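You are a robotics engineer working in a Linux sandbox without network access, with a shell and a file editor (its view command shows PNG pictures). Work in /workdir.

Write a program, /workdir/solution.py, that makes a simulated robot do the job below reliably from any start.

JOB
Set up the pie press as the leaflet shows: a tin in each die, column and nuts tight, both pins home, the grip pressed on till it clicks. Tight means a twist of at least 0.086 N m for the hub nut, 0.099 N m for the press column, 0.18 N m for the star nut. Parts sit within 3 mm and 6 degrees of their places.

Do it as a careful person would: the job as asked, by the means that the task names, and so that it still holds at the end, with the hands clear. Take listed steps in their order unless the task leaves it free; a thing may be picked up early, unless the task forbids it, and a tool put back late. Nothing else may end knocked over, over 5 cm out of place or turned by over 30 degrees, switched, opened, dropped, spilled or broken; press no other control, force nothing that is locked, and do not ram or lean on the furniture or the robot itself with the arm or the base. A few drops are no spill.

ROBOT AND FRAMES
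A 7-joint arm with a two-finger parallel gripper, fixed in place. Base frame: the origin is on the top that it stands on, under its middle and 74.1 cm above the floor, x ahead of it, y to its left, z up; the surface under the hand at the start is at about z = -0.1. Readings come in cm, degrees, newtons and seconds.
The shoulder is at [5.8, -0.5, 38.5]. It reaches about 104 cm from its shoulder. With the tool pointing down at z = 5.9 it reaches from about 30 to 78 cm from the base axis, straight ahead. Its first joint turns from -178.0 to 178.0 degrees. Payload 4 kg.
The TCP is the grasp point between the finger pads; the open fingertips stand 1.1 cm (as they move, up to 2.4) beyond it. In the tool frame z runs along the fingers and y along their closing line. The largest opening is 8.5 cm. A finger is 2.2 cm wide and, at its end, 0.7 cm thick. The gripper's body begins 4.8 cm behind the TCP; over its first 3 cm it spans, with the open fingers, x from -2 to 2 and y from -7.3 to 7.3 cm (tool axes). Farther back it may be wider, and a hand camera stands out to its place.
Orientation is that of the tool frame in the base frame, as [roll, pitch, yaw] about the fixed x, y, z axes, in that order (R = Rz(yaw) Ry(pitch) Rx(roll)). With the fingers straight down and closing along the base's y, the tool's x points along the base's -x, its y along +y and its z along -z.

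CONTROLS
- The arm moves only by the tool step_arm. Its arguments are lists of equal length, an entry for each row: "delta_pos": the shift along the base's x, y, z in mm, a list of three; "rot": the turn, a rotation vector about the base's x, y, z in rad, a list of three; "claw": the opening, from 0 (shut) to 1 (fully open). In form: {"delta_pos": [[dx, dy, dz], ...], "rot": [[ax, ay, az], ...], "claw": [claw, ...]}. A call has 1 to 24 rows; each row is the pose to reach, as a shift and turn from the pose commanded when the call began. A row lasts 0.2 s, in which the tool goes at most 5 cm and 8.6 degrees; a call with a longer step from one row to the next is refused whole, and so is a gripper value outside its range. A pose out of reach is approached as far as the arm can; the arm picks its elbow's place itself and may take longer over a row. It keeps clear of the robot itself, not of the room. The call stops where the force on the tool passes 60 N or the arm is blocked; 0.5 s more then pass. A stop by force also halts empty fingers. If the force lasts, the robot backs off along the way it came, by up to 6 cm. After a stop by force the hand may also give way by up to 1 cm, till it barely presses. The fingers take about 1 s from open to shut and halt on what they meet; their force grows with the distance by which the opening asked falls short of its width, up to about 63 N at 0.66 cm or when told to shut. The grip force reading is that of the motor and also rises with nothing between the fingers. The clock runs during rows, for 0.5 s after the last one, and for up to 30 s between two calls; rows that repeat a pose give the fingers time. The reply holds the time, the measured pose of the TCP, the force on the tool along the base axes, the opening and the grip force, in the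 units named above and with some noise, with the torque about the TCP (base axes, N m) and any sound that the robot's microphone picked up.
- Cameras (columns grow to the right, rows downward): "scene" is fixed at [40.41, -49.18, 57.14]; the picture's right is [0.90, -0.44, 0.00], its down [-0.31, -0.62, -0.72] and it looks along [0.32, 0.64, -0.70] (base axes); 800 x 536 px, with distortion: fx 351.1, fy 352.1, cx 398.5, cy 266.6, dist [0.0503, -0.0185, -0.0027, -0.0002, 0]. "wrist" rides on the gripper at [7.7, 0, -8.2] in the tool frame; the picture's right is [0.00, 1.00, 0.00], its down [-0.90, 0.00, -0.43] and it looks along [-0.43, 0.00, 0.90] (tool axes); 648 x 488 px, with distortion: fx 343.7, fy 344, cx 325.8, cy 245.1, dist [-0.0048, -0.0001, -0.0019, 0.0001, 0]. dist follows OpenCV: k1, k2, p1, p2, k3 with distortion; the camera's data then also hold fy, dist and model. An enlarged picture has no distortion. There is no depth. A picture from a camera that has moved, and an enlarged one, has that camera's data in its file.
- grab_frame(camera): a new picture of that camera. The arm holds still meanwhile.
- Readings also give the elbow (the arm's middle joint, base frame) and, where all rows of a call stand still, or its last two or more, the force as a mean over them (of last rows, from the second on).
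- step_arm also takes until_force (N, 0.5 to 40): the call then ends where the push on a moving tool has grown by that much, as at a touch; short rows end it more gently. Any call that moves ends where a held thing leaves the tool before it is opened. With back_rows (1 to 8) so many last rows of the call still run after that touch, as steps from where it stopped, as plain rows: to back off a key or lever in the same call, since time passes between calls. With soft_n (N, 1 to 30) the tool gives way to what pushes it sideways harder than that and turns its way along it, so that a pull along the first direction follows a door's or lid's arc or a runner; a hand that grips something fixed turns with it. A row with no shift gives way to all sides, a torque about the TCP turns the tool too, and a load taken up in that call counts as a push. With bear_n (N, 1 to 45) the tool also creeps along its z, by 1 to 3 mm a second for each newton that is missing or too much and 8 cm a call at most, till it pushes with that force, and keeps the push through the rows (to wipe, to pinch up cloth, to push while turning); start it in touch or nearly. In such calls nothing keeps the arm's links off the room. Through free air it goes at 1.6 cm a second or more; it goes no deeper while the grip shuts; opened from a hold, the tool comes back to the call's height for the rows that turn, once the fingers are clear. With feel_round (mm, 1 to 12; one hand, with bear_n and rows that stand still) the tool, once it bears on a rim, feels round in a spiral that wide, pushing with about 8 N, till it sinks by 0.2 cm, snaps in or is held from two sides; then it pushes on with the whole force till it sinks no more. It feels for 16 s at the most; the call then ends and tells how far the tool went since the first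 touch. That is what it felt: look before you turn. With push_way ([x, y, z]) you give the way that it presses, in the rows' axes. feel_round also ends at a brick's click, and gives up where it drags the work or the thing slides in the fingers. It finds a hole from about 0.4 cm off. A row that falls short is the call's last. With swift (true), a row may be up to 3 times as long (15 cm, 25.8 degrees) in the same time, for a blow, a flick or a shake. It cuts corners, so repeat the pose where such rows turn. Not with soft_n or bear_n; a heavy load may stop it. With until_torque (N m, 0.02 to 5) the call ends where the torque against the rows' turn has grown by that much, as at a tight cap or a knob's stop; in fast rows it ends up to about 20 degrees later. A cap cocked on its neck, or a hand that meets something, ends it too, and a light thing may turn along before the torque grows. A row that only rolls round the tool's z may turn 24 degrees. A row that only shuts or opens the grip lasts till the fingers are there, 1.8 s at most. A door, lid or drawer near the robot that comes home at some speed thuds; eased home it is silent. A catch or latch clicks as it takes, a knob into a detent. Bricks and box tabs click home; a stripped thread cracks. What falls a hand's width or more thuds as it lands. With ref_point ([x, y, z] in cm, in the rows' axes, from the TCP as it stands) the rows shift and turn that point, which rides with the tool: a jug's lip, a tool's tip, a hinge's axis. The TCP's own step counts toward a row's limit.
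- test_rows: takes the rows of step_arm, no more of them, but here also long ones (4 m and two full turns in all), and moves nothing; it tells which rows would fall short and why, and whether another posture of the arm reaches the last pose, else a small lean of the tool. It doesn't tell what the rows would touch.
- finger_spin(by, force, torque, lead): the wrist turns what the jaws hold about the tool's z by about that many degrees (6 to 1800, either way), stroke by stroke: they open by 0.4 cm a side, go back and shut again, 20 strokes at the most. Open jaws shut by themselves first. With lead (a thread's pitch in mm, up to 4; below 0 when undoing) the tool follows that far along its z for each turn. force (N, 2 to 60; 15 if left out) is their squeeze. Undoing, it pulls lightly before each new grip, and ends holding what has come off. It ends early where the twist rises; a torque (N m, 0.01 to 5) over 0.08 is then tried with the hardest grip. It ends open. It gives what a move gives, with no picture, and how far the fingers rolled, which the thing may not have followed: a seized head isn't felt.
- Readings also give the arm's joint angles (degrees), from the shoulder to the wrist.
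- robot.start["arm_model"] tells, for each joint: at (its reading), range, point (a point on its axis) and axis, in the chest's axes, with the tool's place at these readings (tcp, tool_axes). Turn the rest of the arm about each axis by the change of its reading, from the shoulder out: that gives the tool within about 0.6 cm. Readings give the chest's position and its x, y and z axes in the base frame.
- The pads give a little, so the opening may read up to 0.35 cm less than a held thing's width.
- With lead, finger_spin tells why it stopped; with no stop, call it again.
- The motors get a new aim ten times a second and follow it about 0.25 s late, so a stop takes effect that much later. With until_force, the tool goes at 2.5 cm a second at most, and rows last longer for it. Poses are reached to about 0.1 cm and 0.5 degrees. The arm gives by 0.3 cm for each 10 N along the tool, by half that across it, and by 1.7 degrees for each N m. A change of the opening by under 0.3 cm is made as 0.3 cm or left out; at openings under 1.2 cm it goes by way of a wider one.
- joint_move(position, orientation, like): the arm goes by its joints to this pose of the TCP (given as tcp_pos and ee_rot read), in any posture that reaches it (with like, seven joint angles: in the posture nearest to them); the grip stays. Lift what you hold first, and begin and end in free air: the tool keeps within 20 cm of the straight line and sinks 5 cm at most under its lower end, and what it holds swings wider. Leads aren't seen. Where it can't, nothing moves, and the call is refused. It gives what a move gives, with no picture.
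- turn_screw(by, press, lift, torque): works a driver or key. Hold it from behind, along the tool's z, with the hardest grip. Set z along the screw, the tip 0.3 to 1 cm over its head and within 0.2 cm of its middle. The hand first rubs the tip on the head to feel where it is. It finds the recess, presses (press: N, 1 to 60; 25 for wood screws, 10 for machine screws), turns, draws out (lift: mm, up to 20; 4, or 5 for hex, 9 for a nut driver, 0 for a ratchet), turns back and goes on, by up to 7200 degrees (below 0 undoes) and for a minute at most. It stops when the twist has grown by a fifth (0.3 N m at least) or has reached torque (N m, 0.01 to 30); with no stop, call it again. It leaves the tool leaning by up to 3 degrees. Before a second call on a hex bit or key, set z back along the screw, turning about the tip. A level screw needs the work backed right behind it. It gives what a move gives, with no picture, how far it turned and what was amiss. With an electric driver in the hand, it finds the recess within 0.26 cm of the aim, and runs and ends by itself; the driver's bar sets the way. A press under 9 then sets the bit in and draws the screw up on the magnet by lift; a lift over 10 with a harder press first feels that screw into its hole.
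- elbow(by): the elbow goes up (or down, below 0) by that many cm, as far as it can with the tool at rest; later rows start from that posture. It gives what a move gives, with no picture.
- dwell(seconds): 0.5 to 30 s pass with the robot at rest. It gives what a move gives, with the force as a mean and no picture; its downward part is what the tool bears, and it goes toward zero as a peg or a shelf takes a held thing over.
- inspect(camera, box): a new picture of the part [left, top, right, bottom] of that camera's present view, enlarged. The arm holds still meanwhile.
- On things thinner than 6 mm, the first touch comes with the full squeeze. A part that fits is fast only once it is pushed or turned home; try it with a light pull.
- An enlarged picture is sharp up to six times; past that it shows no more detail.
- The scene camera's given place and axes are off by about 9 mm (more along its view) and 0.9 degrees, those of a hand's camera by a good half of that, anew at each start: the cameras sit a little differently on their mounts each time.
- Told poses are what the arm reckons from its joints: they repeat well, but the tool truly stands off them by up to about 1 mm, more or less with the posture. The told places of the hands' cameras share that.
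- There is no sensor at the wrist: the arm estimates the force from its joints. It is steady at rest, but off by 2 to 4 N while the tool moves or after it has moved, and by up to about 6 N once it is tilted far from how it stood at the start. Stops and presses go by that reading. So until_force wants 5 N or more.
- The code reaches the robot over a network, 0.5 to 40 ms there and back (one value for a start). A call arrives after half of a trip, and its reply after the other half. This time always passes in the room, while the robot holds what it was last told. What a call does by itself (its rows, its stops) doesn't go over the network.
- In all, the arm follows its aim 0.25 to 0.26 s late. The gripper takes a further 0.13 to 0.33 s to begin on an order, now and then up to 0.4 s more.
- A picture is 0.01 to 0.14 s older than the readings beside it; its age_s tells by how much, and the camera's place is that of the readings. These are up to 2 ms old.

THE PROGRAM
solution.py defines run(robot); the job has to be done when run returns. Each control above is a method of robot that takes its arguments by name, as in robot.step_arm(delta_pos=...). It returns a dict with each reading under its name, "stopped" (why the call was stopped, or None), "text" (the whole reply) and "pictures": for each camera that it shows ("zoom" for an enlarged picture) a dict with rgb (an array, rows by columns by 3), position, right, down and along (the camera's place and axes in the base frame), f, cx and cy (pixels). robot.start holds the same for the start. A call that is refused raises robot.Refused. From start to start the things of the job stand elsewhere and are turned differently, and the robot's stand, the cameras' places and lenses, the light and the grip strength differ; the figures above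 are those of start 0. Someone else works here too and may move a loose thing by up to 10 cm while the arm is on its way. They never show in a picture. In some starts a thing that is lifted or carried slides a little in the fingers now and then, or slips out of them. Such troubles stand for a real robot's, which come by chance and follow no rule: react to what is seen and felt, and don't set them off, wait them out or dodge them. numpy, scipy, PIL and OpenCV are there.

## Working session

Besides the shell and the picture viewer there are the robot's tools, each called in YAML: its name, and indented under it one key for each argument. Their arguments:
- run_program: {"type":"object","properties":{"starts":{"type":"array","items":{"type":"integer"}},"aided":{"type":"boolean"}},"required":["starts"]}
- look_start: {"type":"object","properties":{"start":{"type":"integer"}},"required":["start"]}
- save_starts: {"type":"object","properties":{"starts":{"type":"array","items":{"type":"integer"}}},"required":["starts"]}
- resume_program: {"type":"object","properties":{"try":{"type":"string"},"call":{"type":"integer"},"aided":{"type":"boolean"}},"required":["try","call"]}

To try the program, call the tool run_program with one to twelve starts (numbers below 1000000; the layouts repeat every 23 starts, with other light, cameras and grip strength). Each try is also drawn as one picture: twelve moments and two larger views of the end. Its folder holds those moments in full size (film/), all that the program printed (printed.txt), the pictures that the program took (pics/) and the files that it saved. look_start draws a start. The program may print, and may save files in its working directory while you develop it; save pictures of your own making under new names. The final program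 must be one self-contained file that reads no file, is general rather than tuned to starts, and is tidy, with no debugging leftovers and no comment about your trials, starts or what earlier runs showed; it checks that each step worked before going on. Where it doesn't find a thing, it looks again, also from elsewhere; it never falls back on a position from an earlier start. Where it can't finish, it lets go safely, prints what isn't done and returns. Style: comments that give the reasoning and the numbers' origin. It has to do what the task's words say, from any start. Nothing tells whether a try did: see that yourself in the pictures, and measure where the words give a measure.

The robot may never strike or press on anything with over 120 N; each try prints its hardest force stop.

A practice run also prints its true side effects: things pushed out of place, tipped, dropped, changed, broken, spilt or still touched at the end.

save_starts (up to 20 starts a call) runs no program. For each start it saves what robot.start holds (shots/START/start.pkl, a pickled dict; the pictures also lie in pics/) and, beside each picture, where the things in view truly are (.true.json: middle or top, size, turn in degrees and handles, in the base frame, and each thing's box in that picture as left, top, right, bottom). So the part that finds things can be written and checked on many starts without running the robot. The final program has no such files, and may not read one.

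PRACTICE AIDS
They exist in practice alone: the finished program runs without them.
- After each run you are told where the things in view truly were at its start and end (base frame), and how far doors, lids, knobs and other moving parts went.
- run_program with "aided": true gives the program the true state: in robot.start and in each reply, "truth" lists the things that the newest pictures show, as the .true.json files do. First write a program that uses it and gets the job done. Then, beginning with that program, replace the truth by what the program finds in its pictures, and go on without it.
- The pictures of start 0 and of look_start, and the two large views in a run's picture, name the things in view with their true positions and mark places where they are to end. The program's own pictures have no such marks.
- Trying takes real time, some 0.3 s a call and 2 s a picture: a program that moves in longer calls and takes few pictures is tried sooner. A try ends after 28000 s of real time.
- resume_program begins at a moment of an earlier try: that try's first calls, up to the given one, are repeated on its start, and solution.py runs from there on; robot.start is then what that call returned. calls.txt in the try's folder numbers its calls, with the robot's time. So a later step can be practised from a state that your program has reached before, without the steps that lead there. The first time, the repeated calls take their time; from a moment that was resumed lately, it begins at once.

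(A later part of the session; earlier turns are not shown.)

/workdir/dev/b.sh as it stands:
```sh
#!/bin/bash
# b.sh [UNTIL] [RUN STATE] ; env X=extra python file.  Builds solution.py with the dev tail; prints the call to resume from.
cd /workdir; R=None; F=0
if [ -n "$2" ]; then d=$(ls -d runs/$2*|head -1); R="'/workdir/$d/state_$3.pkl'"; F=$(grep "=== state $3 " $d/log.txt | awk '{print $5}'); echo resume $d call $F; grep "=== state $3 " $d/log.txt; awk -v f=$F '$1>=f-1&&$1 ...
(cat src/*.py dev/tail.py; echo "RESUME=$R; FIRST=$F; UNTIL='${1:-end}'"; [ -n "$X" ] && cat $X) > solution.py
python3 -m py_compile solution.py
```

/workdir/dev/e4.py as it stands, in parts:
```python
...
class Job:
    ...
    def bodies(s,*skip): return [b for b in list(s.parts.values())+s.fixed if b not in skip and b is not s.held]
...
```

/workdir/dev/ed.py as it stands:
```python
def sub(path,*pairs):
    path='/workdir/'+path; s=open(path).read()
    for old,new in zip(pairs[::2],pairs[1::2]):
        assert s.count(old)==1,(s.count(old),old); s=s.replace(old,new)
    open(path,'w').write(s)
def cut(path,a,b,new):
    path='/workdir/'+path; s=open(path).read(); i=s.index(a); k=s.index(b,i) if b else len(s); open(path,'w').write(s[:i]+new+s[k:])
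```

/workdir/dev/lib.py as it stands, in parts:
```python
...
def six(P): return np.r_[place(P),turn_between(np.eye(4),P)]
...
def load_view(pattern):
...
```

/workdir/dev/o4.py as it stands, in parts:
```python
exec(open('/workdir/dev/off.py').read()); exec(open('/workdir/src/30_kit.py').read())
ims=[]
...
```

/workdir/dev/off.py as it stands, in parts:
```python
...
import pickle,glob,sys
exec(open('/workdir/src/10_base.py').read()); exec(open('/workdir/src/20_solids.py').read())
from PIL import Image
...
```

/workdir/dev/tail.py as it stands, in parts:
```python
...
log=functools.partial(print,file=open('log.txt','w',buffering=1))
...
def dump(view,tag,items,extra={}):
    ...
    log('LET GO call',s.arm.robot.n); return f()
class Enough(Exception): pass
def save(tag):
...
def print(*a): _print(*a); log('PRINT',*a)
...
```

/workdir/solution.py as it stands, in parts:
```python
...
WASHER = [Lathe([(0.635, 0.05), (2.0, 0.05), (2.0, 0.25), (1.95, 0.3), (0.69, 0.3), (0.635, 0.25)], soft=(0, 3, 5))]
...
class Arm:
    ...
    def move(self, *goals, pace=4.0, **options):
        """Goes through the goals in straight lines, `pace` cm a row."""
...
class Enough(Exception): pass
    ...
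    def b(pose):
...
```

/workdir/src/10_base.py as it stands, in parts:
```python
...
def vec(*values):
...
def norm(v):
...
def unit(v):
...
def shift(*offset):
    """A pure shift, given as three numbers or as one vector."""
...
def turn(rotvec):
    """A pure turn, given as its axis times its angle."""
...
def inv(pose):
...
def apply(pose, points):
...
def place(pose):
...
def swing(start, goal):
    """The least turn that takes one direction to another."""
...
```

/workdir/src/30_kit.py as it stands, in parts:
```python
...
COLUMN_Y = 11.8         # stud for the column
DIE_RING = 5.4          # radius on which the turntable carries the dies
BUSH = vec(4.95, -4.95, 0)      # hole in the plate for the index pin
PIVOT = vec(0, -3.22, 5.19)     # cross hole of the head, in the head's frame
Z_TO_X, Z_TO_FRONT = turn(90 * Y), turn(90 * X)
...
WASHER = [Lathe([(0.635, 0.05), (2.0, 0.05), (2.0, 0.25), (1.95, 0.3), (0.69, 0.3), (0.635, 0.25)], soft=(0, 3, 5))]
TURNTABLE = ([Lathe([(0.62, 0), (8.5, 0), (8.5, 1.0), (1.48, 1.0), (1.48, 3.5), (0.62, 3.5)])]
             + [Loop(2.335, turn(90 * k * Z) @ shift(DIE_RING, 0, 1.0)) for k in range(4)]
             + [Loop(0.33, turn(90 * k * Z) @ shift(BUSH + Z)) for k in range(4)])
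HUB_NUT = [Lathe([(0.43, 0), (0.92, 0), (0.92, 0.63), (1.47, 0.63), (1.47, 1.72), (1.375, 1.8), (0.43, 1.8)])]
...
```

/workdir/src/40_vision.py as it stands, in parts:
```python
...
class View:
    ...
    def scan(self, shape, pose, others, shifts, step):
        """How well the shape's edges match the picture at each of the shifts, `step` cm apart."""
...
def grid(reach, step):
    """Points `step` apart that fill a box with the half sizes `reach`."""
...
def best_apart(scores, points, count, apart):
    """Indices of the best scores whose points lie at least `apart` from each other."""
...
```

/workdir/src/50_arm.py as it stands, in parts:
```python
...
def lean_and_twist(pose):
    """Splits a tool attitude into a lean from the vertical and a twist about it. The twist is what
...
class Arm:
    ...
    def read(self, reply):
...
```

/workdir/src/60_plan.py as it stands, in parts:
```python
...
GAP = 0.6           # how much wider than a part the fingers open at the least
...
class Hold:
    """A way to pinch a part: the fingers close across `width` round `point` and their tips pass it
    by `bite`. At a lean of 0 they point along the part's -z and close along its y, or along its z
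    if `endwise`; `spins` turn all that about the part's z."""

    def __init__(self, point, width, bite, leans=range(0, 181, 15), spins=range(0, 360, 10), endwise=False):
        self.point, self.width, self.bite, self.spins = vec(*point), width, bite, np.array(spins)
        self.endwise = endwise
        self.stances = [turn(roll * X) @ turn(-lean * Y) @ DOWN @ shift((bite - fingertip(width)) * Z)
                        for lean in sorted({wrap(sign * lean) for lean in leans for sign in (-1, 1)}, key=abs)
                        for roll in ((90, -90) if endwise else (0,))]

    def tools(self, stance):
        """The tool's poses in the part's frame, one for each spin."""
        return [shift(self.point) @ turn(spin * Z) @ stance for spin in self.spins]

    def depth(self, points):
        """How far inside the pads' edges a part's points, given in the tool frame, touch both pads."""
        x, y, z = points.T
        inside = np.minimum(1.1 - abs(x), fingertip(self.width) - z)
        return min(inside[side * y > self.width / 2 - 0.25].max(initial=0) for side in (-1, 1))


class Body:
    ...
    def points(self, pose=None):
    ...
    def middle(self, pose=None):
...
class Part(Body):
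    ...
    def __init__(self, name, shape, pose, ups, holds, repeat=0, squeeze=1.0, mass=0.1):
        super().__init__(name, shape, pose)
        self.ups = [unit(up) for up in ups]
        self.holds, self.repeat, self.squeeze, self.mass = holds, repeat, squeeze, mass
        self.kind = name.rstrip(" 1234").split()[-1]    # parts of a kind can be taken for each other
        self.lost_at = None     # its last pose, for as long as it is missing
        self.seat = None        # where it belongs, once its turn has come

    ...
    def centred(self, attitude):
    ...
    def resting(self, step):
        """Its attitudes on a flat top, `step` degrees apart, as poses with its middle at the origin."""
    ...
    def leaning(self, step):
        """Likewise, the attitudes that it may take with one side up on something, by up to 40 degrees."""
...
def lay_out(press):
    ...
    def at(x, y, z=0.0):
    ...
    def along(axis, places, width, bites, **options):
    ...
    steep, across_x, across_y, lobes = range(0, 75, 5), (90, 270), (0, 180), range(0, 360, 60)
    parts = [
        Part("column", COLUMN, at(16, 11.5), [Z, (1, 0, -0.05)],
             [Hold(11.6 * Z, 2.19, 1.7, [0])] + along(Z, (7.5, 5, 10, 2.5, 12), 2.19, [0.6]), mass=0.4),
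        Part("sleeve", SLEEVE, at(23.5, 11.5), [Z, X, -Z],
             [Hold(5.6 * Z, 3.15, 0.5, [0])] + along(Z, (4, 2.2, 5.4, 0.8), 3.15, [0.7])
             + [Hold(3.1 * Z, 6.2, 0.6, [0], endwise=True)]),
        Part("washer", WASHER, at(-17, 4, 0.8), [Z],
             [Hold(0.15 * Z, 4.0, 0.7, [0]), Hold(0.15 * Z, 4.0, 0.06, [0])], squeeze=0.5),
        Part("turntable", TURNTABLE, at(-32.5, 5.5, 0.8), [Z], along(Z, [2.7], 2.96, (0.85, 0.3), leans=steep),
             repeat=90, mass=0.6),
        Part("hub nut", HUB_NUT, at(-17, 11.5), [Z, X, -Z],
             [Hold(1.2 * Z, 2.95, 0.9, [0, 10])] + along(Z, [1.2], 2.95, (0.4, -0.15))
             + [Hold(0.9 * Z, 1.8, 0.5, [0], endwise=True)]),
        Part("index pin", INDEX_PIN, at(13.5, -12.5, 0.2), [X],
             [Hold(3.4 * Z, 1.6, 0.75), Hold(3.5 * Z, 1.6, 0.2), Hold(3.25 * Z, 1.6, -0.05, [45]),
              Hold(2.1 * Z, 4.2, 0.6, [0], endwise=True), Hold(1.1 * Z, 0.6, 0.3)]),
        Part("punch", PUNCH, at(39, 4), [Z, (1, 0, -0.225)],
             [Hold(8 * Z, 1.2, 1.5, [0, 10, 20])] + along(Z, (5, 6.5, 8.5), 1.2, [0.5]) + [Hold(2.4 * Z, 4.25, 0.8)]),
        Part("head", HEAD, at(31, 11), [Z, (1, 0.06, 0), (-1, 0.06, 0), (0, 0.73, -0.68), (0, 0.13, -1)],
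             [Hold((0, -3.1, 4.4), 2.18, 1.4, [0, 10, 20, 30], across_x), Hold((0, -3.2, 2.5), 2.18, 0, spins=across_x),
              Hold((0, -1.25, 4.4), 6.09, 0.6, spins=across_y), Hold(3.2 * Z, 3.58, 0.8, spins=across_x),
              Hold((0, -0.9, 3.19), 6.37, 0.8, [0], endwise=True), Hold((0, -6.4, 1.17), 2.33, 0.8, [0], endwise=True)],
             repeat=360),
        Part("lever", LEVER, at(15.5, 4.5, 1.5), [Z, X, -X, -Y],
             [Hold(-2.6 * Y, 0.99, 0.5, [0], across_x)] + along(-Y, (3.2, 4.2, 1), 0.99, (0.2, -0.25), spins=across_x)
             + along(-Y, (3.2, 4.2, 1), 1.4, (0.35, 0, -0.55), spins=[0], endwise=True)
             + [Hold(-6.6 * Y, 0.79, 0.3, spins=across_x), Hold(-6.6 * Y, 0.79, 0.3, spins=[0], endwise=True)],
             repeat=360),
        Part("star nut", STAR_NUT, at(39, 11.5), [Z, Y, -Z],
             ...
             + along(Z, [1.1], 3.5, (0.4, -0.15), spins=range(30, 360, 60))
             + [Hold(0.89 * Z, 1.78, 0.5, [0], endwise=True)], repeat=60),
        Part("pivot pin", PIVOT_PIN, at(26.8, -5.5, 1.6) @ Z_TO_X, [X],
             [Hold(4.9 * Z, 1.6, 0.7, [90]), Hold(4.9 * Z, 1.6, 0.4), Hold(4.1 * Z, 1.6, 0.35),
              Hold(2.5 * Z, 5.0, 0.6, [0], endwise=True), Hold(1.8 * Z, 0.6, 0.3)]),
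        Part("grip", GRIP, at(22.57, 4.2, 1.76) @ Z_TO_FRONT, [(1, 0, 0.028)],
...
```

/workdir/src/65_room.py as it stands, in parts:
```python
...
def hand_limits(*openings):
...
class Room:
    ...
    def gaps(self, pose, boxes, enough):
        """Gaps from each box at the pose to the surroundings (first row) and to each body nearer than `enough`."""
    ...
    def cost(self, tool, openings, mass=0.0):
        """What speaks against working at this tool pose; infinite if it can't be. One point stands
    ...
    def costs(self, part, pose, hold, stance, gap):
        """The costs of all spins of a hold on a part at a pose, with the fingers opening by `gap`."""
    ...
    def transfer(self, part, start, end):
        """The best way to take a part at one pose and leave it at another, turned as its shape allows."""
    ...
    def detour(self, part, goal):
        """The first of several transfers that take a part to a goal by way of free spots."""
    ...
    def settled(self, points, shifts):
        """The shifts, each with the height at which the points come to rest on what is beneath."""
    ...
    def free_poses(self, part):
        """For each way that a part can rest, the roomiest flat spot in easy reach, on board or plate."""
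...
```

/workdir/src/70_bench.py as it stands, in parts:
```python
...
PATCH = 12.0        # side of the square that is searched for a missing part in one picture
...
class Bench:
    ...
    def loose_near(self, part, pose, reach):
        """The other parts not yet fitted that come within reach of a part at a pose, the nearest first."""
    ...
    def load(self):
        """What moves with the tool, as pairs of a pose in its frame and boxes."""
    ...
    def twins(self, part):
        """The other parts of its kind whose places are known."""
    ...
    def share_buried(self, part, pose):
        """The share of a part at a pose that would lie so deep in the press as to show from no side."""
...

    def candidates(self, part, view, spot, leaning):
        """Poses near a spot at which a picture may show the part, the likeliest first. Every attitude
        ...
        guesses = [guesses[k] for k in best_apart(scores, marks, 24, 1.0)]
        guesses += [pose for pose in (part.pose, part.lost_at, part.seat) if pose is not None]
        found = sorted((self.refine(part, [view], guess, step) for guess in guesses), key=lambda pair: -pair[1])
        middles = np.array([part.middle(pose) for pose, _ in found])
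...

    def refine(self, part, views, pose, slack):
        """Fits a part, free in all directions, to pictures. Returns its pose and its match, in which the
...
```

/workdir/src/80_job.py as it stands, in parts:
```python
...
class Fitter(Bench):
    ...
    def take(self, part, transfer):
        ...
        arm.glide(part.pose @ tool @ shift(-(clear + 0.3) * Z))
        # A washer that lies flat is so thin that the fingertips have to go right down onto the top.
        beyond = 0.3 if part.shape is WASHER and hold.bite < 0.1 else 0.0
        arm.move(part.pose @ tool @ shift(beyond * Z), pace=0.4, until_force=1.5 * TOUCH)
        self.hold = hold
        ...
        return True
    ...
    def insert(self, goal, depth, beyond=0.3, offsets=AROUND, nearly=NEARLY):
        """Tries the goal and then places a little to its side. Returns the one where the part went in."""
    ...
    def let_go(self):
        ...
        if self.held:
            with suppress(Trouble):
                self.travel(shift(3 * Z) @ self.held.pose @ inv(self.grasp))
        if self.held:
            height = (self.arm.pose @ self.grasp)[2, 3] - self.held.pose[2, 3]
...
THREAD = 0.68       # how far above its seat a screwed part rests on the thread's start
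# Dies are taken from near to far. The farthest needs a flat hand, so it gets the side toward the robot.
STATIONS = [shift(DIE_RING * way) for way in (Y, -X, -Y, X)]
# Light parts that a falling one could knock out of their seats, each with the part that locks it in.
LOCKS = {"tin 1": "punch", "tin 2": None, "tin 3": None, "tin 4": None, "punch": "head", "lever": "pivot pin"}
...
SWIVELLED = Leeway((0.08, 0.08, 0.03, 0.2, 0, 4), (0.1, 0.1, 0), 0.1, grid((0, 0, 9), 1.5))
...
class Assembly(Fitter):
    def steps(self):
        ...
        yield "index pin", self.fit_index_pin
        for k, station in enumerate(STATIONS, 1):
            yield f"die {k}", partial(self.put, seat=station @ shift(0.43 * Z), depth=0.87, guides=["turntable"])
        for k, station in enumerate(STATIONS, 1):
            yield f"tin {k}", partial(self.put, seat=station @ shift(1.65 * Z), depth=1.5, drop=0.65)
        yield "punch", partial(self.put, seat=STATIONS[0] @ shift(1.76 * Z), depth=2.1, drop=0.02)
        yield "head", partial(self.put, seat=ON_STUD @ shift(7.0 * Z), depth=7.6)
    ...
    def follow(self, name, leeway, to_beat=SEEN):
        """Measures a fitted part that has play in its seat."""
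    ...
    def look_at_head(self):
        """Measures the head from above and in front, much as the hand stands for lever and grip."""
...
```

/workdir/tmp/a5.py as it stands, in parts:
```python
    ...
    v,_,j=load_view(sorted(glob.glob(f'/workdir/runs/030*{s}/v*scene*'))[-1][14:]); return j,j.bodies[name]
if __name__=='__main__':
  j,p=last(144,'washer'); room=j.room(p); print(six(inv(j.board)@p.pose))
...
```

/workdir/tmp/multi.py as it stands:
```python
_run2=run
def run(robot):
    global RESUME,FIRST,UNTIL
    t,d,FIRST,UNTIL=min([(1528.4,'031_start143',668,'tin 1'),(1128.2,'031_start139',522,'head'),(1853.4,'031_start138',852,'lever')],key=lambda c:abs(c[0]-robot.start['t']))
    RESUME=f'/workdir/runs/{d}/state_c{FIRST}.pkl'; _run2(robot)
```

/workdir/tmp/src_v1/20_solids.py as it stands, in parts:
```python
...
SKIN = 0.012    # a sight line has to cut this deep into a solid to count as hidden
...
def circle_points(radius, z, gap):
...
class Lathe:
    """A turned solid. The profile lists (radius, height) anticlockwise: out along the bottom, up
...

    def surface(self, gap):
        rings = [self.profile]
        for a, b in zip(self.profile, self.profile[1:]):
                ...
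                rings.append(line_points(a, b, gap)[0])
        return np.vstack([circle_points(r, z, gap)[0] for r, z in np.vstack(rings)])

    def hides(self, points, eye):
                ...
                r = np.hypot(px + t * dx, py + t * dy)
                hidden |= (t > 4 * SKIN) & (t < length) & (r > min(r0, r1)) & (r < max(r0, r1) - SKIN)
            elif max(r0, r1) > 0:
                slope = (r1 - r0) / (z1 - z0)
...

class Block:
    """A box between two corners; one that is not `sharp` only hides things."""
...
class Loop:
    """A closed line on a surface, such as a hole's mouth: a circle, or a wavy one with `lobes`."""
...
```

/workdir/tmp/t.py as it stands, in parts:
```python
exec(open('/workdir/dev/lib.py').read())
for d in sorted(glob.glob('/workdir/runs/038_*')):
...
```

View /workdir/tmp/v.png

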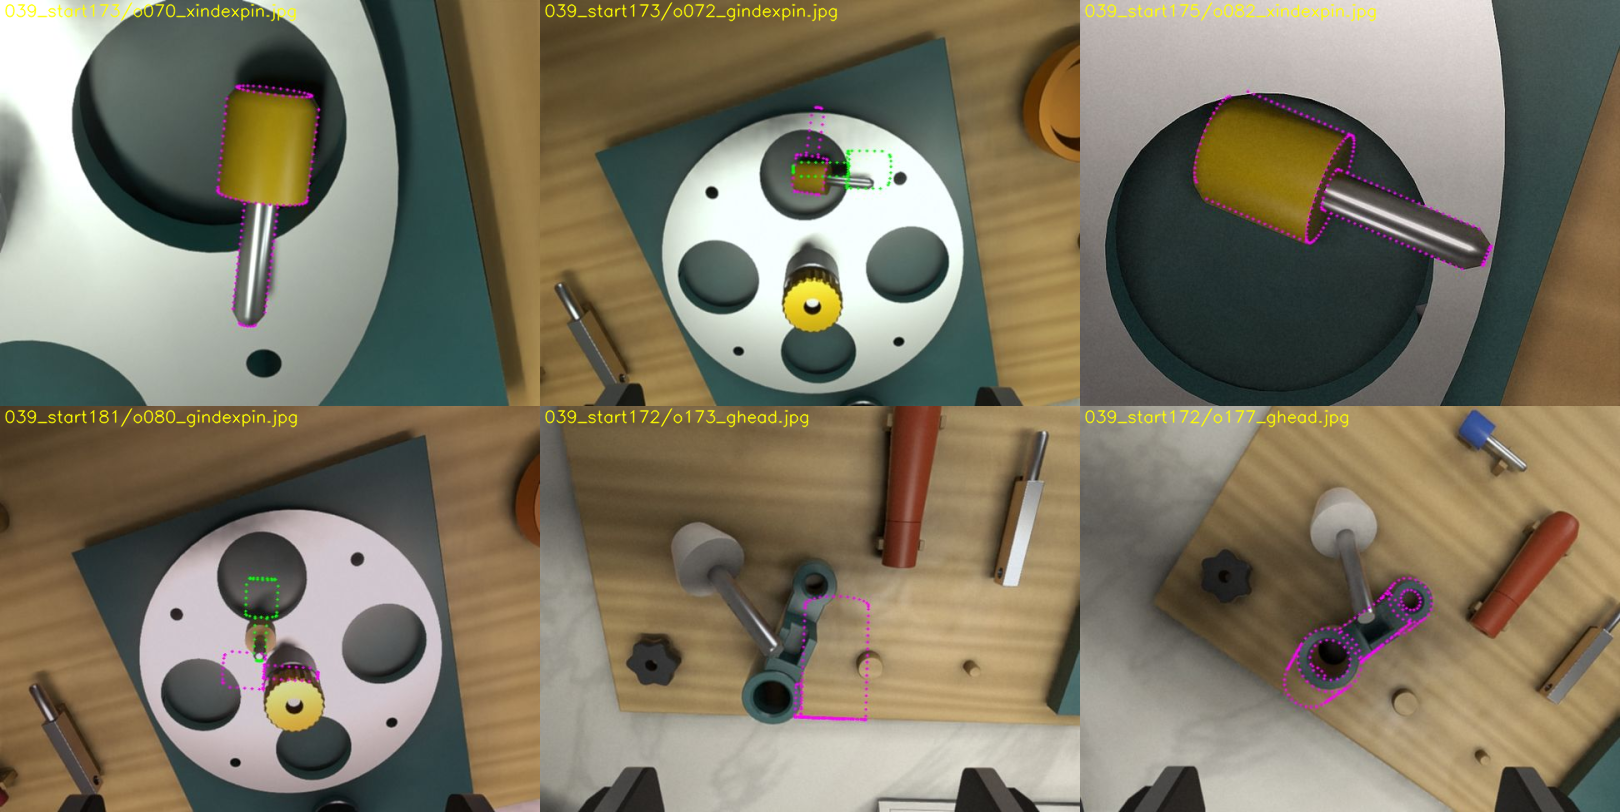

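```bash
cd /workdir && nproc && cat > dev/g.py <<'EOF'
# benchmark of candidates() on saved search pictures that hold the part:  g.py TAG [filter]
import os; os.environ['OMP_NUM_THREADS']=os.environ['OPENBLAS_NUM_THREADS']='1'
exec(open('/workdir/dev/lib.py').read()); cv2.setNumThreads(1)
from multiprocessing import Pool
def cases():
    out=[]; seen=Counter()
    for f in sorted(glob.glob('/workdir/runs/03[19]_*/v*_g*.pkl')):
        st=pickle.load(open(f,'rb'))[2]; tag=f.split('_g')[-1][:-4]; name=next(n for n in st['poses'] if n.replace(' ','')==tag)
        ts=[t for t in st['truth'] or [] if t['name'].endswith(name.rstrip(' 1234')) and abs(t['centre']-st['spot'])[:2].max()<6
            and all(norm(t['centre'][:2]-place(p)[:2])>1 for n,p in st['poses'].items() if n!=name and n[:-1]==name[:-1])]
        if ts and st['leaning']:
            key=(f[:26],name,tuple(np.round(ts[0]['centre']))); seen[key]+=1
            if seen[key]<=2: out.append((f[14:],name,ts[0]))
    return out
def one(c):
    f,name,t=c; v,_,j=load_view(f); p=j.bodies[name]; t0=time.process_time()
    g=j.candidates(p,v,j.st['spot'],True); ray=unit(place(v.pose)-t['centre'])
    err=[t['centre']-p.middle(P) for P in g]
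    ok=[norm(e-(e@ray)*ray)<0.35 and abs(e@ray)<1.5 for e in err]
    return f,name,t['tilt'],ok.index(True) if any(ok) else -1,time.process_time()-t0
if __name__=='__main__':
    if not os.path.exists('cases.pkl'): pickle.dump(cases(),open('cases.pkl','wb'))
    cs=[c for c in pickle.load(open('cases.pkl','rb')) if len(sys.argv)<3 or sys.argv[2] in c[1]]
    r=Pool(os.cpu_count()).map(one,cs,1); pickle.dump(r,open(f'g_{sys.argv[1]}.pkl','wb'))
    print(len(r),Counter(x[3] for x in r),'cpu',round(sum(x[4] for x in r)))
    print(*[f'{x[0][9:17]}:{x[1]}:{x[2]}' for x in r if x[3]<0],sep=', ')
EOF
python3 dev/g.py base
```

```text
2
Still running in the background as job /tmp/bash_jobs.1000/97e3850a17be (pid 11648).
```

```bash
cd /workdir && cp -r src old/src_039 && cat > tmp/e.py <<'EOF'
import sys; sys.path.insert(0,'/workdir/dev')
from ed import *
sub('src/20_solids.py',
'''class Block:''','''class Bored(Lathe):
    """A turned solid with holes of one radius through it, parallel to its axis."""

    def __init__(self, profile, centres, radius):
        super().__init__(profile)
        self.centres, self.radius = np.array(centres)[:, :2], radius

    def is_solid_at(self, points):
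        return np.linalg.norm(points[:, None, :2] - self.centres, axis=2).min(1) > self.radius


class Block:''',
'''    def surface(self, gap):
        rings = [self.profile]''','''    def is_solid_at(self, points):
        return np.ones(len(points), bool)

    def surface(self, gap):
        rings = [self.profile]''',
'''        return np.vstack([circle_points(r, z, gap)[0] for r, z in np.vstack(rings)])
''','''        points = np.vstack([circle_points(r, z, gap)[0] for r, z in np.vstack(rings)])
        return points[self.is_solid_at(points)]
''',
'''                hidden |= (t > 4 * SKIN) & (t < length) & (r > min(r0, r1)) & (r < max(r0, r1) - SKIN)
''','''                hidden |= ((t > 4 * SKIN) & (t < length) & (r > min(r0, r1)) & (r < max(r0, r1) - SKIN)
                           & self.is_solid_at(points + t[:, None] * ray))
''')
sub('src/30_kit.py',
'''TURNTABLE = ([Lathe([(0.62, 0), (8.5, 0), (8.5, 1.0), (1.48, 1.0), (1.48, 3.5), (0.62, 3.5)])]
             + [Loop(2.335, turn(90 * k * Z) @ shift(DIE_RING, 0, 1.0)) for k in range(4)]
''','''TURNTABLE = ([Bored([(0.62, 0), (8.5, 0), (8.5, 1.0), (1.48, 1.0), (1.48, 3.5), (0.62, 3.5)], STATIONS, 2.335)]
             + [Loop(2.335, shift(station + Z)) for station in STATIONS]
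''',
'''DIE_RING = 5.4          # radius on which the turntable carries the dies
''','''STATIONS = [5.4 * way for way in (Y, -X, -Y, X)]        # where the turntable carries the dies
''')
sub('src/80_job.py',
'''# Dies are taken from near to far. The farthest needs a flat hand, so it gets the side toward the robot.
STATIONS = [shift(DIE_RING * way) for way in (Y, -X, -Y, X)]
''','',
'''        for k, station in enumerate(STATIONS, 1):
            yield f"die {k}", partial(self.put, seat=station @ shift(0.43 * Z),''','''        # Dies are taken from near to far. The farthest needs a flat hand, so it gets the side toward the robot.
        for k, station in enumerate(STATIONS, 1):
            yield f"die {k}", partial(self.put, seat=shift(station + 0.43 * Z),''',
'seat=station @ shift(1.65 * Z)','seat=shift(station + 1.65 * Z)',
'seat=STATIONS[0] @ shift(1.76 * Z)','seat=shift(STATIONS[0] + 1.76 * Z)',
'''        with suppress(Trouble):
            self.follow("turntable", SWIVELLED)''','''        with suppress(Trouble):
            self.look_at_head()
            self.follow("turntable", SWIVELLED._replace(turns=grid((0, 0, 2), 1)))''')
sub('src/60_plan.py',
'at(13.5, -12.5, 0.2), [X],','at(13.5, -12.5, 0.2), [X, -Z],',
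'Hold(2.1 * Z, 4.2, 0.6, [0], endwise=True), Hold(1.1 * Z, 0.6, 0.3)]),','Hold(2.1 * Z, 4.2, 0.6, [0], endwise=True)] + along(Z, (1.1, 0.3), 0.6, [0.3])),',
'@ Z_TO_X, [X],','@ Z_TO_X, [X, -Z],',
'Hold(2.5 * Z, 5.0, 0.6, [0], endwise=True), Hold(1.8 * Z, 0.6, 0.3)]),','Hold(2.5 * Z, 5.0, 0.6, [0], endwise=True)] + along(Z, (1.8, 0.5), 0.6, [0.3])),')
cut('src/70_bench.py','    def candidates(self','        guesses += [pose for pose in (part.pose','''    def guesses(self, part, view, spot, attitudes, ground, count):
        """Tries each attitude at every place round a spot, at the height where the part would rest there
        on that ground. Returns the `count` poses that match a picture best."""
        spots, poses, scores = spot + grid((PATCH / 2 + 1, PATCH / 2 + 1, 0), part.stride), [], []
        for twin in self.twins(part):
            spots = spots[np.linalg.norm((spots - twin.middle())[:, :2], axis=1) > 1.2]
        for attitude in attitudes:
            places = ground.settled(part.points(attitude), spots)
            middle = np.median(places, 0)
            score = view.scan(part.shape, shift(middle) @ attitude, [], places - middle, part.stride)
            for k in best_apart(score, places, 3, 1.5):
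                poses.append(shift(places[k]) @ attitude)
                scores.append(score[k])
        marks = np.array([np.r_[part.middle(pose), 3 * pose[:3, 2], 3 * pose[:3, 1] * (part.repeat == 360)]
                          for pose in poses])
        return [poses[k] for k in best_apart(scores, marks, count, 1.0)]

    def candidates(self, part, view, spot, leaning):
        """Poses near a spot at which a picture may show the part, the likeliest first. It may lie on
        other loose parts or under them."""
        ground, bare = self.ground(part), self.ground(part, *self.loose_near(part, part.pose, np.inf))
        guesses = self.guesses(part, view, spot, part.resting(8), ground, 8)
        guesses += self.guesses(part, view, spot, part.resting(8), bare, 4)
        guesses += self.guesses(part, view, spot, part.leaning(12) if leaning else [], ground, 20)
''')
sub('src/70_bench.py','''        found = sorted((self.refine(part, [view], guess, step) for guess in guesses), key=lambda pair: -pair[1])''','''        found = sorted((self.refine(part, [view], guess, part.stride) for guess in guesses), key=lambda pair: -pair[1])''')
sub('src/60_plan.py','''        self.lost_at = None     # its''','''        self.stride = float(np.clip(self.radius / 10, 0.28, 0.5))      # between the places tried in a search
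        self.lost_at = None     # its''')
EOF
python3 tmp/e.py; awk 'length>120' src/*.py; grep -n DIE_RING src/*.py dev/*.py | head -3
```

```text
dev/e4.py:157:    spots=[(0,DIE_RING),(-DIE_RING,0),(0,-DIE_RING),(DIE_RING,0)]
dev/e4.py:160:    yield 'punch',lambda:j.put('punch',shift(0,DIE_RING,1.76),2.1,['tin 1','die 1'])
```

```bash
cd /workdir && cat /tmp/bash_jobs.1000/97e3850a17be/stdout; (python3 dev/g.py new > tmp/g_new.txt 2>&1)
```

```text
2
197 Counter({0: 175, -1: 19, 1: 3}) cpu 2269
136/v222:pivot pin:138, 136/v342:lever:90, 136/v348:lever:90, 138/v113:punch:0, 142/v169:pivot pin:90, 142/v219:tin 4:67, 172/v164:punch:52, 172/v173:head:0, 172/v175:head:0, 173/v096:index pin:90, 175/v093:index pin:90, 178/v145:pivot pin:90, 179/v135:index pin:0, 179/v138:index pin:0, 180/v264:tin 2:1, 180/v308:tin 4:0, 180/v317:tin 4:0, 181/v080:index pin:180, 181/v086:index pin:180
Still running in the background as job /tmp/bash_jobs.1000/2888d7a45569 (pid 11878).
```

```bash
cd /workdir && cat tmp/g_new.txt; cat > tmp/t.py <<'EOF'
exec(open('/workdir/dev/lib.py').read())
def pose_of(p,mid,ax):
    A=turn(swing(Z+1e-9*X,unit(ax))); return shift(mid)@p.centred(A)
for f,mid,ax in (('039_start173/v070*',(-1.64,-5.78,1.35),(.88,-.37,-.31)),('039_start175/v082*',(6.24,1.2,1.25),(-.96,.07,-.26)),('039_start181/v080*',(.83,-2.83,3.4),(0,0,-1))):
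    v,poses,j=load_view(f); p=j.bodies['index pin']; p.pose=j.board@pose_of(p,vec(*mid),ax); p.lost_at=None
    P,q=j.refine(p,[v],p.pose,0.15); print(f,'q',round(q,2),'buried',round(j.share_buried(p,P),2))
    for step in range(4):
        room=j.room(p); tr=room.transfer(p,p.pose,p.seat); kind='direct'
        if not tr.hold: tr=room.detour(p,p.seat); kind='detour'
        if not tr.hold: print(' none'); break
        print(' ',kind,'hold',p.holds.index(tr.hold),'cost',round(tr.cost,1),'lean',round(norm(lean_and_twist(p.pose@tr.tool)[0])),'->',apply(inv(j.board),p.middle(tr.end)),tr.end[2,2].round(2))
        if kind=='direct': break
        p.pose=tr.end
EOF
python3 tmp/t.py; sed -n '/injected drop index pin/,$p' runs/039_start175/log.txt | grep "FOUND\|NOTE\|moved\|take" | cut -c1-150 | head -8;  sed -n '/injected drop index pin/,$p' runs/039_start173/log.txt | grep "FOUND\|NOTE\|moved\|take" | cut -c1-150 | head -12
```

```text
197 Counter({0: 181, -1: 11, 1: 5}) cpu 2504
136/v342:lever:90, 136/v348:lever:90, 142/v219:tin 4:67, 142/v225:tin 4:67, 146/v193:tin 4:0, 172/v164:punch:52, 179/v135:index pin:0, 179/v138:index pin:0, 180/v264:tin 2:1, 180/v308:tin 4:0, 180/v317:tin 4:0
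039_start173/v070* q 0.93 buried 0.0
  detour hold 5 cost 12.3 lean 4 -> [15.   -7.5  -0.95] 0.0
  direct hold 1 cost 15.5 lean 30 -> [ 4.95 -4.95  1.  ] 1.0
039_start175/v082* q 0.93 buried 0.0
 none
039_start181/v080* q 0.85 buried 0.0
  detour hold 4 cost 16.4 lean 75 -> [-24.     9.    -0.95] 0.0
  direct hold 1 cost 23.3 lean 18 -> [ 4.95 -4.95  1.  ] 1.0
NOTE injected drop index pin row 4
  !moved 418 index pin [6.31 1.19 1.31] 105 177.0
 FOUND index pin [6.2  1.17 1.25] ax[-0.97  0.07 -0.25] T[0.12 0.03 0.06] tilt 105 yaw 177.0
NOTE drag index pin [6.2  1.17 1.25] ax[-0.97  0.07 -0.25] call 439
  !moved 451 index pin [5.31 1.73 1.11] 99 105.0
 FOUND index pin [5.26 1.74 1.17] ax[-0.95 -0.26 -0.16] T[ 0.05 -0.01 -0.06] tilt 99 yaw 105.0
NOTE drag index pin [5.26 1.74 1.17] ax[-0.95 -0.26 -0.16] call 458
  !moved 471 index pin [5.2  0.73 0.81] 90 -130.0
NOTE injected drop index pin row 5
  !moved 379 index pin [-1.54 -5.8   1.4 ] 108 -143.0
 FOUND index pin [-1.64 -5.78  1.35] ax[ 0.88 -0.37 -0.31] T[ 0.1  -0.02  0.04] tilt 108 yaw -143.0
NOTE drag index pin [-1.64 -5.78  1.35] ax[ 0.88 -0.37 -0.31] call 385
  !moved 397 index pin [-2.51 -4.64  1.3 ] 107 -4.0
 FOUND index pin [-2.53 -4.66  1.31] ax[ 0.9  -0.31 -0.3 ] T[ 0.03  0.02 -0.01] tilt 107 yaw -4.0
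NOTE drag index pin [-2.53 -4.66  1.31] ax[ 0.9  -0.31 -0.3 ] call 417
  !moved 429 index pin [-0.21 -5.39  1.2 ] 104 26.0
 FOUND index pin [-0.24 -5.32  1.21] ax[ 0.91 -0.34 -0.25] T[ 0.03 -0.07 -0.01] tilt 104 yaw 26.0
NOTE drag index pin [-0.24 -5.32  1.21] ax[ 0.91 -0.34 -0.25] call 435
  !moved 447 index pin [-2.01 -4.55  1.3 ] 105 26.0
 FOUND index pin [-2.08 -4.53  1.23] ax[ 0.91 -0.33 -0.25] T[ 0.06 -0.02  0.07] tilt 105 yaw 26.0
```

```bash
cd /workdir && cat > tmp/t2.py <<'EOF'
exec(open('/workdir/dev/lib.py').read())
def pose_of(p,mid,ax):
    A=turn(swing(Z+1e-9*X,unit(ax))); return shift(mid)@p.centred(A)
v,poses,j=load_view('039_start175/v082*'); p=j.bodies['index pin']; p.pose=j.board@pose_of(p,vec(6.24,1.2,1.25),(-.96,.07,-.26)); p.lost_at=None
print(six(inv(j.board)@j.bodies['turntable'].pose))
room=j.room(p)
for k,h in enumerate(p.holds):
    print(k,min(room.costs(p,p.pose,h,s,GAP).min() for s in h.stances))
h=p.holds[5]; best=[]
for s in h.stances:
    for t in h.tools(s):
        T=p.pose@t
        if T[2,2]<-0.9: best.append((room.gaps(T,hand_limits(.6,1.2),2).min(),norm(lean_and_twist(T)[0]),room.cost(T,(.6,1.2)),h.depth(p.points(inv(t)))))
print(np.array(sorted(best)[-4:]))
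for st in room.free_poses(p): print(apply(inv(j.board),p.middle(st)),st[2,2].round(1),room.transfer(p,p.pose,st).cost,room.transfer(p,st,p.seat).cost)
EOF
python3 tmp/t2.py
```

```text
[ 0.    0.    0.3   0.    0.   -0.15]
0 inf
1 inf
2 inf
3 inf
4 inf
5 inf
[[0.   5.63  inf 0.61]
 [0.   5.63  inf 0.61]
 [0.02 4.03  inf 0.59]
 [0.02 4.03  inf 0.59]]
[-24.     9.    -0.95] 0.0 inf 17.940148440047487
[-24.     9.    -0.95] 0.0 inf 22.68746418758601
[-24.     9.    -0.95] 0.0 inf 18.62914472581963
[-24.    10.5   -0.95] 0.0 inf inf
[-24.     9.    -0.95] 0.0 inf inf
[-24.     9.    -0.95] 0.0 inf 17.59775293707603
[-24.     9.    -0.95] 0.0 inf 15.300881395304078
[-24.     9.    -0.95] 0.0 inf 16.751735510601737
[-22.5    9.     0.35] -1.0 inf inf
```

```bash
cd /workdir && cat > tmp/e.py <<'EOF'
import sys; sys.path.insert(0,'/workdir/dev')
from ed import *
sub('src/60_plan.py',
'''    if `endwise`; `spins` turn all that about the part's z."""

    def __init__(self, point, width, bite, leans=range(0, 181, 15), spins=range(0, 360, 10), endwise=False):
''','''    if `endwise`; `spins` turn all that about the part's z. On something `thin` the tips feel their
    way on down to what it lies on."""

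    def __init__(self, point, width, bite, leans=range(0, 181, 15), spins=range(0, 360, 10), endwise=False, thin=False):
''',
'        self.endwise = endwise\n','        self.endwise, self.thin = endwise, thin\n',
'Hold(0.15 * Z, 4.0, 0.06, [0])]','Hold(0.15 * Z, 4.0, 0.06, [0], thin=True)]',
'''Hold(2.1 * Z, 4.2, 0.6, [0], endwise=True)] + along(Z, (1.1, 0.3), 0.6, [0.3])),''',
'''Hold(2.1 * Z, 4.2, 0.6, [0], endwise=True), Hold(1.1 * Z, 0.6, 0.3), Hold(2.3 * Z, 1.6, 0.25),
              Hold(0.6 * Z, 0.6, 0.05, thin=True)]),''',
'''Hold(2.5 * Z, 5.0, 0.6, [0], endwise=True)] + along(Z, (1.8, 0.5), 0.6, [0.3])),''',
'''Hold(2.5 * Z, 5.0, 0.6, [0], endwise=True), Hold(1.8 * Z, 0.6, 0.3),
              Hold(0.6 * Z, 0.6, 0.05, thin=True)]),''')
sub('src/80_job.py','''        # A washer that lies flat is so thin that the fingertips have to go right down onto the top.
        beyond = 0.3 if part.shape is WASHER and hold.bite < 0.1 else 0.0
        arm.move(part.pose @ tool @ shift(beyond * Z), pace''','''        arm.move(part.pose @ tool @ shift(0.3 * hold.thin * Z), pace''')
EOF
python3 tmp/e.py; awk 'length>120' src/*.py; sed -i "s/('039_start181\/v080\*'/('039_start175\/v082*',(5.3,0.1,0.8),(.6,.8,0)),('039_start175\/v082*',(5.26,0.95,1.15),(-0.95,-0.26,-0.16)),('039_start181\/v080*'/" tmp/t.py; python3 tmp/t.py
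cat > dev/multi.sh <<'EOF'
#!/bin/bash
# multi.sh RUN:STATE:UNTIL ...  builds one solution.py for several resumes (chosen by the robot's clock); prints the calls
cd /workdir; echo "MULTI=[" > tmp/multi.py
for a in "$@"; do IFS=: read r s u <<< "$a"; d=$(ls -d runs/$r*|head -1); l=$(grep "=== state $s " $d/log.txt); echo $d $l
echo "($(echo $l|awk '{print $7}'),'/workdir/$d/state_$s.pkl',$(echo $l|awk '{print $5}'),'$u')," >> tmp/multi.py; done
cat >> tmp/multi.py <<'EOT'
]
_run2=run
def run(robot):
    global RESUME,FIRST,UNTIL
    _,RESUME,FIRST,UNTIL=min(MULTI,key=lambda m:abs(m[0]-robot.start['t'])); log('resume',RESUME,robot.start['t']); _run2(robot)
EOT
[ -n "$X" ] && cat $X >> tmp/multi.py
X=tmp/multi.py dev/b.sh
EOF
chmod +x dev/multi.sh; sed -i 's/^class Enough(Exception)/class Enough(BaseException)/' dev/tail.py; grep -A8 "injected drop index" runs/039_start181/log.txt | grep state; dev/multi.sh "039_start173:c380:index pin" "039_start175:c419:index pin" "039_start181:c411:index pin" 039_start172:c828:head
```

```text
039_start173/v070* q 0.93 buried 0.0
  detour hold 6 cost 11.6 lean 4 -> [15.   -7.5  -0.95] 0.0
  direct hold 1 cost 15.5 lean 30 -> [ 4.95 -4.95  1.  ] 1.0
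039_start175/v082* q 0.93 buried 0.0
  detour hold 6 cost 12.1 lean 16 -> [-24.     9.    -0.95] 0.0
  direct hold 1 cost 15.3 lean 30 -> [ 4.95 -4.95  1.  ] 1.0
039_start175/v082* q 0.25 buried 0.0
  detour hold 5 cost 14.1 lean 7 -> [-24.     9.    -0.95] 0.0
  direct hold 1 cost 15.5 lean 30 -> [ 4.95 -4.95  1.  ] 1.0
039_start175/v082* q 0.26 buried 0.0
  detour hold 4 cost 13.4 lean 27 -> [-24.     9.    -0.95] 0.0
  direct hold 1 cost 15.3 lean 30 -> [ 4.95 -4.95  1.  ] 1.0
039_start181/v080* q 0.85 buried 0.0
  detour hold 6 cost 18.7 lean 75 -> [-24.     9.    -0.95] 0.0
  direct hold 1 cost 15.6 lean 30 -> [ 4.95 -4.95  1.  ] 1.0
=== state c411 call 411 t 1043.5 real 1329
runs/039_start173 === state c380 call 380 t 990.5 real 1204
runs/039_start175 === state c419 call 419 t 1055.7 real 1261
runs/039_start181 === state c411 call 411 t 1043.5 real 1329
runs/039_start172 === state c828 call 828 t 1710.7 real 2061
```

resume_program:
  try: "039_start173"
  call: 380
  aided: true

```text
start 173: the program ran to its end; ended at 1125 s after 77 calls; force stops 0; side effects: none; picture: runs/040_start173/film.png
truly, at the start (base frame, cm): thrust washer middle [72.9, -22.3, 2.2], turned 133.0 degrees; turntable middle [82.3, -34.7, 3.8], turned 133.0 degrees; index pin middle [64.5, 11.3, 3.5], turned 133.0 degrees; pie die middle [99.9, -27.3, 2.6], turned 133.0 degrees; pie tin middle [47.6, 30.5, 2.3], turned 133.0 degrees; pie die middle [93.9, -20.7, 2.6], turned 133.0 degrees; pie tin middle [53.7, 23.8, 2.3], turned 133.0 degrees; pie die middle [87.8, -14.1, 2.6], turned 133.0 degrees; pie tin middle [59.8, 17.2, 2.3], turned 133.0 degrees; pie die middle [78.5, -15.8, 2.6], turned 133.0 degrees; pie tin middle [41.3, 24.7, 2.3],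 turned 133.0 degrees; column sleeve middle [40.0, 2.5, 4.3], turned 133.0 degrees; press punch middle [35.1, 19.0, 6.0], turned 133.0 degrees; press head middle [37.6, 10.4, 4.4], turned 133.0 degrees; press lever middle [53.1, 3.7, 2.7], turned 133.0 degrees; pivot pin middle [48.6, 18.2, 2.8], turned 23.0 degrees
truly, at the end (base frame, cm): turntable middle [64.4, -7.1, 5.1], turned 133.0 degrees; index pin middle [64.6, -0.1, 4.0], turned -22.0 degrees; pie die middle [99.9, -27.3, 2.6], turned 133.0 degrees; pie tin middle [47.6, 30.5, 2.3], turned 133.0 degrees; pie die middle [93.9, -20.7, 2.6], turned 133.0 degrees; pie tin middle [53.7, 23.8, 2.3], turned 133.0 degrees; pie die middle [87.8, -14.1, 2.6], turned 133.0 degrees; pie tin middle [59.8, 17.2, 2.3], turned 133.0 degrees; pie die middle [78.5, -15.8, 2.6], turned 133.0 degrees; pie tin middle [41.3, 24.7, 2.3], turned 133.0 degrees; column sleeve middle [55.7, -15.0, 6.9], turned 121.0 degrees; press punch middle [35.1, 19.0, 6.0], turned 133.0 degrees; press head middle [37.6, 10.4, 4.4], turned 133.0 degrees; press lever middle [53.1, 3.7, 2.7], turned 133.0 degrees; pivot pin middle [48.5, 18.2, 2.8], turned 44.0 degrees; hub nut middle [64.4, -7.1, 7.8], turned 179.0 degrees
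```

resume_program:
  try: "039_start175"
  call: 419
  aided: true

```text
start 175: the program ran to its end; ended at 1178 s after 76 calls; force stops 0; side effects: none; picture: runs/041_start175/film.png
truly, at the start (base frame, cm): thrust washer middle [70.0, -21.3, 2.1], turned 133.0 degrees; turntable middle [79.5, -33.6, 3.7], turned 133.0 degrees; index pin middle [61.3, 12.3, 3.5], turned 133.0 degrees; pie die middle [97.1, -26.1, 2.5], turned 133.0 degrees; pie tin middle [44.3, 31.3, 2.3], turned 133.0 degrees; pie die middle [91.0, -19.6, 2.5], turned 133.0 degrees; pie tin middle [50.4, 24.7, 2.3], turned 133.0 degrees; pie die middle [84.8, -13.0, 2.5], turned 133.0 degrees; pie tin middle [56.6, 18.1, 2.3], turned 133.0 degrees; pie die middle [75.6, -14.8, 2.5], turned 133.0 degrees; pie tin middle [38.1, 25.5, 2.3], turned 133.0 degrees; column sleeve middle [36.9, 3.2, 4.2], turned 133.0 degrees; press punch middle [31.8, 19.7, 6.0], turned 133.0 degrees; press head middle [34.4, 11.1, 4.4], turned 133.0 degrees; press lever middle [50.0, 4.5, 2.7], turned 133.0 degrees; pivot pin middle [45.4, 19.1, 2.8], turned 23.0 degrees
truly, at the end (base frame, cm): turntable middle [61.4, -6.2, 5.0], turned 134.0 degrees; index pin middle [61.6, 0.9, 3.9], turned -50.0 degrees; pie die middle [97.1, -26.1, 2.5], turned 133.0 degrees; pie tin middle [44.3, 31.3, 2.3], turned 133.0 degrees; pie die middle [90.9, -19.6, 2.5], turned 133.0 degrees; pie tin middle [50.4, 24.7, 2.3], turned 133.0 degrees; pie die middle [84.8, -13.0, 2.5], turned 133.0 degrees; pie tin middle [56.6, 18.1, 2.3], turned 133.0 degrees; pie die middle [75.6, -14.8, 2.5], turned 133.0 degrees; pie tin middle [38.1, 25.5, 2.3], turned 133.0 degrees; column sleeve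 middle [52.7, -14.2, 6.8], turned 152.0 degrees; press punch middle [31.8, 19.7, 6.0], turned 133.0 degrees; press head middle [34.4, 11.1, 4.4], turned 133.0 degrees; press lever middle [50.0, 4.5, 2.7], turned 133.0 degrees; pivot pin middle [45.3, 19.0, 2.7], turned 44.0 degrees; hub nut middle [61.4, -6.1, 7.7], turned 144.0 degrees
```

resume_program:
  try: "039_start181"
  call: 411
  aided: true

```text
start 181: the program ran to its end; ended at 1173 s after 76 calls; force stops 0; side effects: none; picture: runs/042_start181/film.png
truly, at the start (base frame, cm): thrust washer middle [71.9, -16.5, 1.7], turned 137.0 degrees; turntable middle [82.3, -28.1, 3.3], turned 137.0 degrees; index pin middle [60.7, 16.4, 3.1], turned 137.0 degrees; pie die middle [99.2, -19.3, 2.1], turned 137.0 degrees; pie tin middle [42.3, 34.0, 1.9], turned 137.0 degrees; pie die middle [92.6, -13.2, 2.1], turned 137.0 degrees; pie tin middle [48.9, 27.9, 1.9], turned 137.0 degrees; pie die middle [86.0, -7.0, 2.1], turned 137.0 degrees; pie tin middle [55.5, 21.8, 1.9], turned 137.0 degrees; pie die middle [76.9, -9.5, 2.1], turned 137.0 degrees; pie tin middle [36.5, 27.8, 1.9], turned 137.0 degrees; column sleeve middle [37.0, 5.5, 3.9], turned 137.0 degrees; press punch middle [30.7, 21.5, 5.6], turned 137.0 degrees; press head middle [33.9, 13.2, 4.0], turned 137.0 degrees; press lever middle [50.0, 7.8, 2.3], turned 137.0 degrees; pivot pin middle [44.3, 21.9, 2.4], turned 27.0 degrees
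truly, at the end (base frame, cm): turntable middle [62.1, -2.0, 4.6], turned 137.0 degrees; index pin middle [61.9, 5.0, 3.6], turned 23.0 degrees; pie die middle [99.2, -19.3, 2.1], turned 137.0 degrees; pie tin middle [42.3, 34.0, 1.9], turned 137.0 degrees; pie die middle [92.6, -13.2, 2.1], turned 137.0 degrees; pie tin middle [48.9, 27.9, 1.9], turned 137.0 degrees; pie die middle [86.0, -7.0, 2.1], turned 137.0 degrees; pie tin middle [55.5, 21.8, 1.9], turned 137.0 degrees; pie die middle [77.5, -10.0, 2.1], turned 137.0 degrees; pie tin middle [36.5, 27.8, 1.9], turned 137.0 degrees; column sleeve middle [54.1, -10.6, 6.5], turned 125.0 degrees; press punch middle [30.7, 21.5, 5.6], turned 137.0 degrees; press head middle [33.9, 13.2, 4.0], turned 137.0 degrees; press lever middle [50.0, 7.8, 2.3], turned 137.0 degrees; pivot pin middle [44.3, 21.9, 2.4], turned 47.0 degrees; hub nut middle [62.1, -2.0, 7.4], turned -145.0 degrees
```

resume_program:
  try: "039_start172"
  call: 828
  aided: true

```text
start 172: the program ran to its end; ended at 5318 s after 1234 calls; force stops 0; side effects: none; picture: runs/043_start172/film.png
truly, at the start (base frame, cm): thrust washer middle [70.8, -26.9, 2.4], turned 129.0 degrees; turntable middle [79.3, -40.0, 4.0], turned 129.0 degrees; index pin middle [64.7, 7.2, 3.7], turned 129.0 degrees; pie die middle [97.4, -33.8, 2.8], turned 129.0 degrees; pie tin middle [49.2, 27.5, 2.5], turned 129.0 degrees; pie die middle [91.8, -26.8, 2.8], turned 129.0 degrees; pie tin middle [54.8, 20.4, 2.5], turned 129.0 degrees; pie die middle [86.2, -19.7, 2.8], turned 129.0 degrees; pie tin middle [60.4, 13.4, 2.5], turned 129.0 degrees; pie die middle [76.8, -20.8, 2.8], turned 129.0 degrees; pie tin middle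 [42.5, 22.2, 2.5], turned 129.0 degrees; column sleeve middle [39.7, 0.1, 4.5], turned 129.0 degrees; press punch middle [35.9, 16.9, 6.3], turned 129.0 degrees; press head middle [37.8, 8.2, 4.6], turned 129.0 degrees; press lever middle [52.8, 0.3, 2.9], turned 129.0 degrees; pivot pin middle [49.4, 15.2, 3.0], turned 19.0 degrees
truly, at the end (base frame, cm): turntable middle [63.4, -11.1, 5.3], turned -142.0 degrees; index pin middle [64.2, -4.2, 4.2], turned 93.0 degrees; pie die middle [60.0, -7.0, 5.0], turned 123.0 degrees; pie tin middle [67.6, -7.8, 5.9], turned 102.0 degrees; pie die middle [67.6, -7.7, 5.0], turned 65.0 degrees; pie tin middle [66.7, -15.3, 5.9], turned 71.0 degrees; pie die middle [66.8, -15.4, 5.0], turned 93.0 degrees; pie tin middle [59.2, -14.5, 5.9], turned 92.0 degrees; pie die middle [59.2, -14.5, 5.0], turned 57.0 degrees; pie tin middle [60.0, -7.0, 5.9], turned -163.0 degrees; column sleeve middle [54.1, -18.5, 7.1], turned 121.0 degrees; press punch middle [38.5, 10.8, 5.5], turned 160.0 degrees; press head middle [38.5, 6.2, 4.6], turned 107.0 degrees; press lever middle [52.8, 0.3, 2.9], turned 129.0 degrees; pivot pin middle [49.5, 15.2, 3.0], turned 37.0 degrees; hub nut middle [63.3, -11.1, 8.0], turned -160.0 degrees
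Setback at the punch: the punch is not to be found.
Setback at the punch: the punch is not to be found.
Setback at the punch: the punch is not to be found.
Setback at the punch: the punch is not to be found.
Setback at the punch: the punch is not to be found.
Setback at the punch: the punch is not to be found.
Stopped: the punch is not to be found. Not fitted: punch, head, lever, star nut, pivot pin, grip.
```

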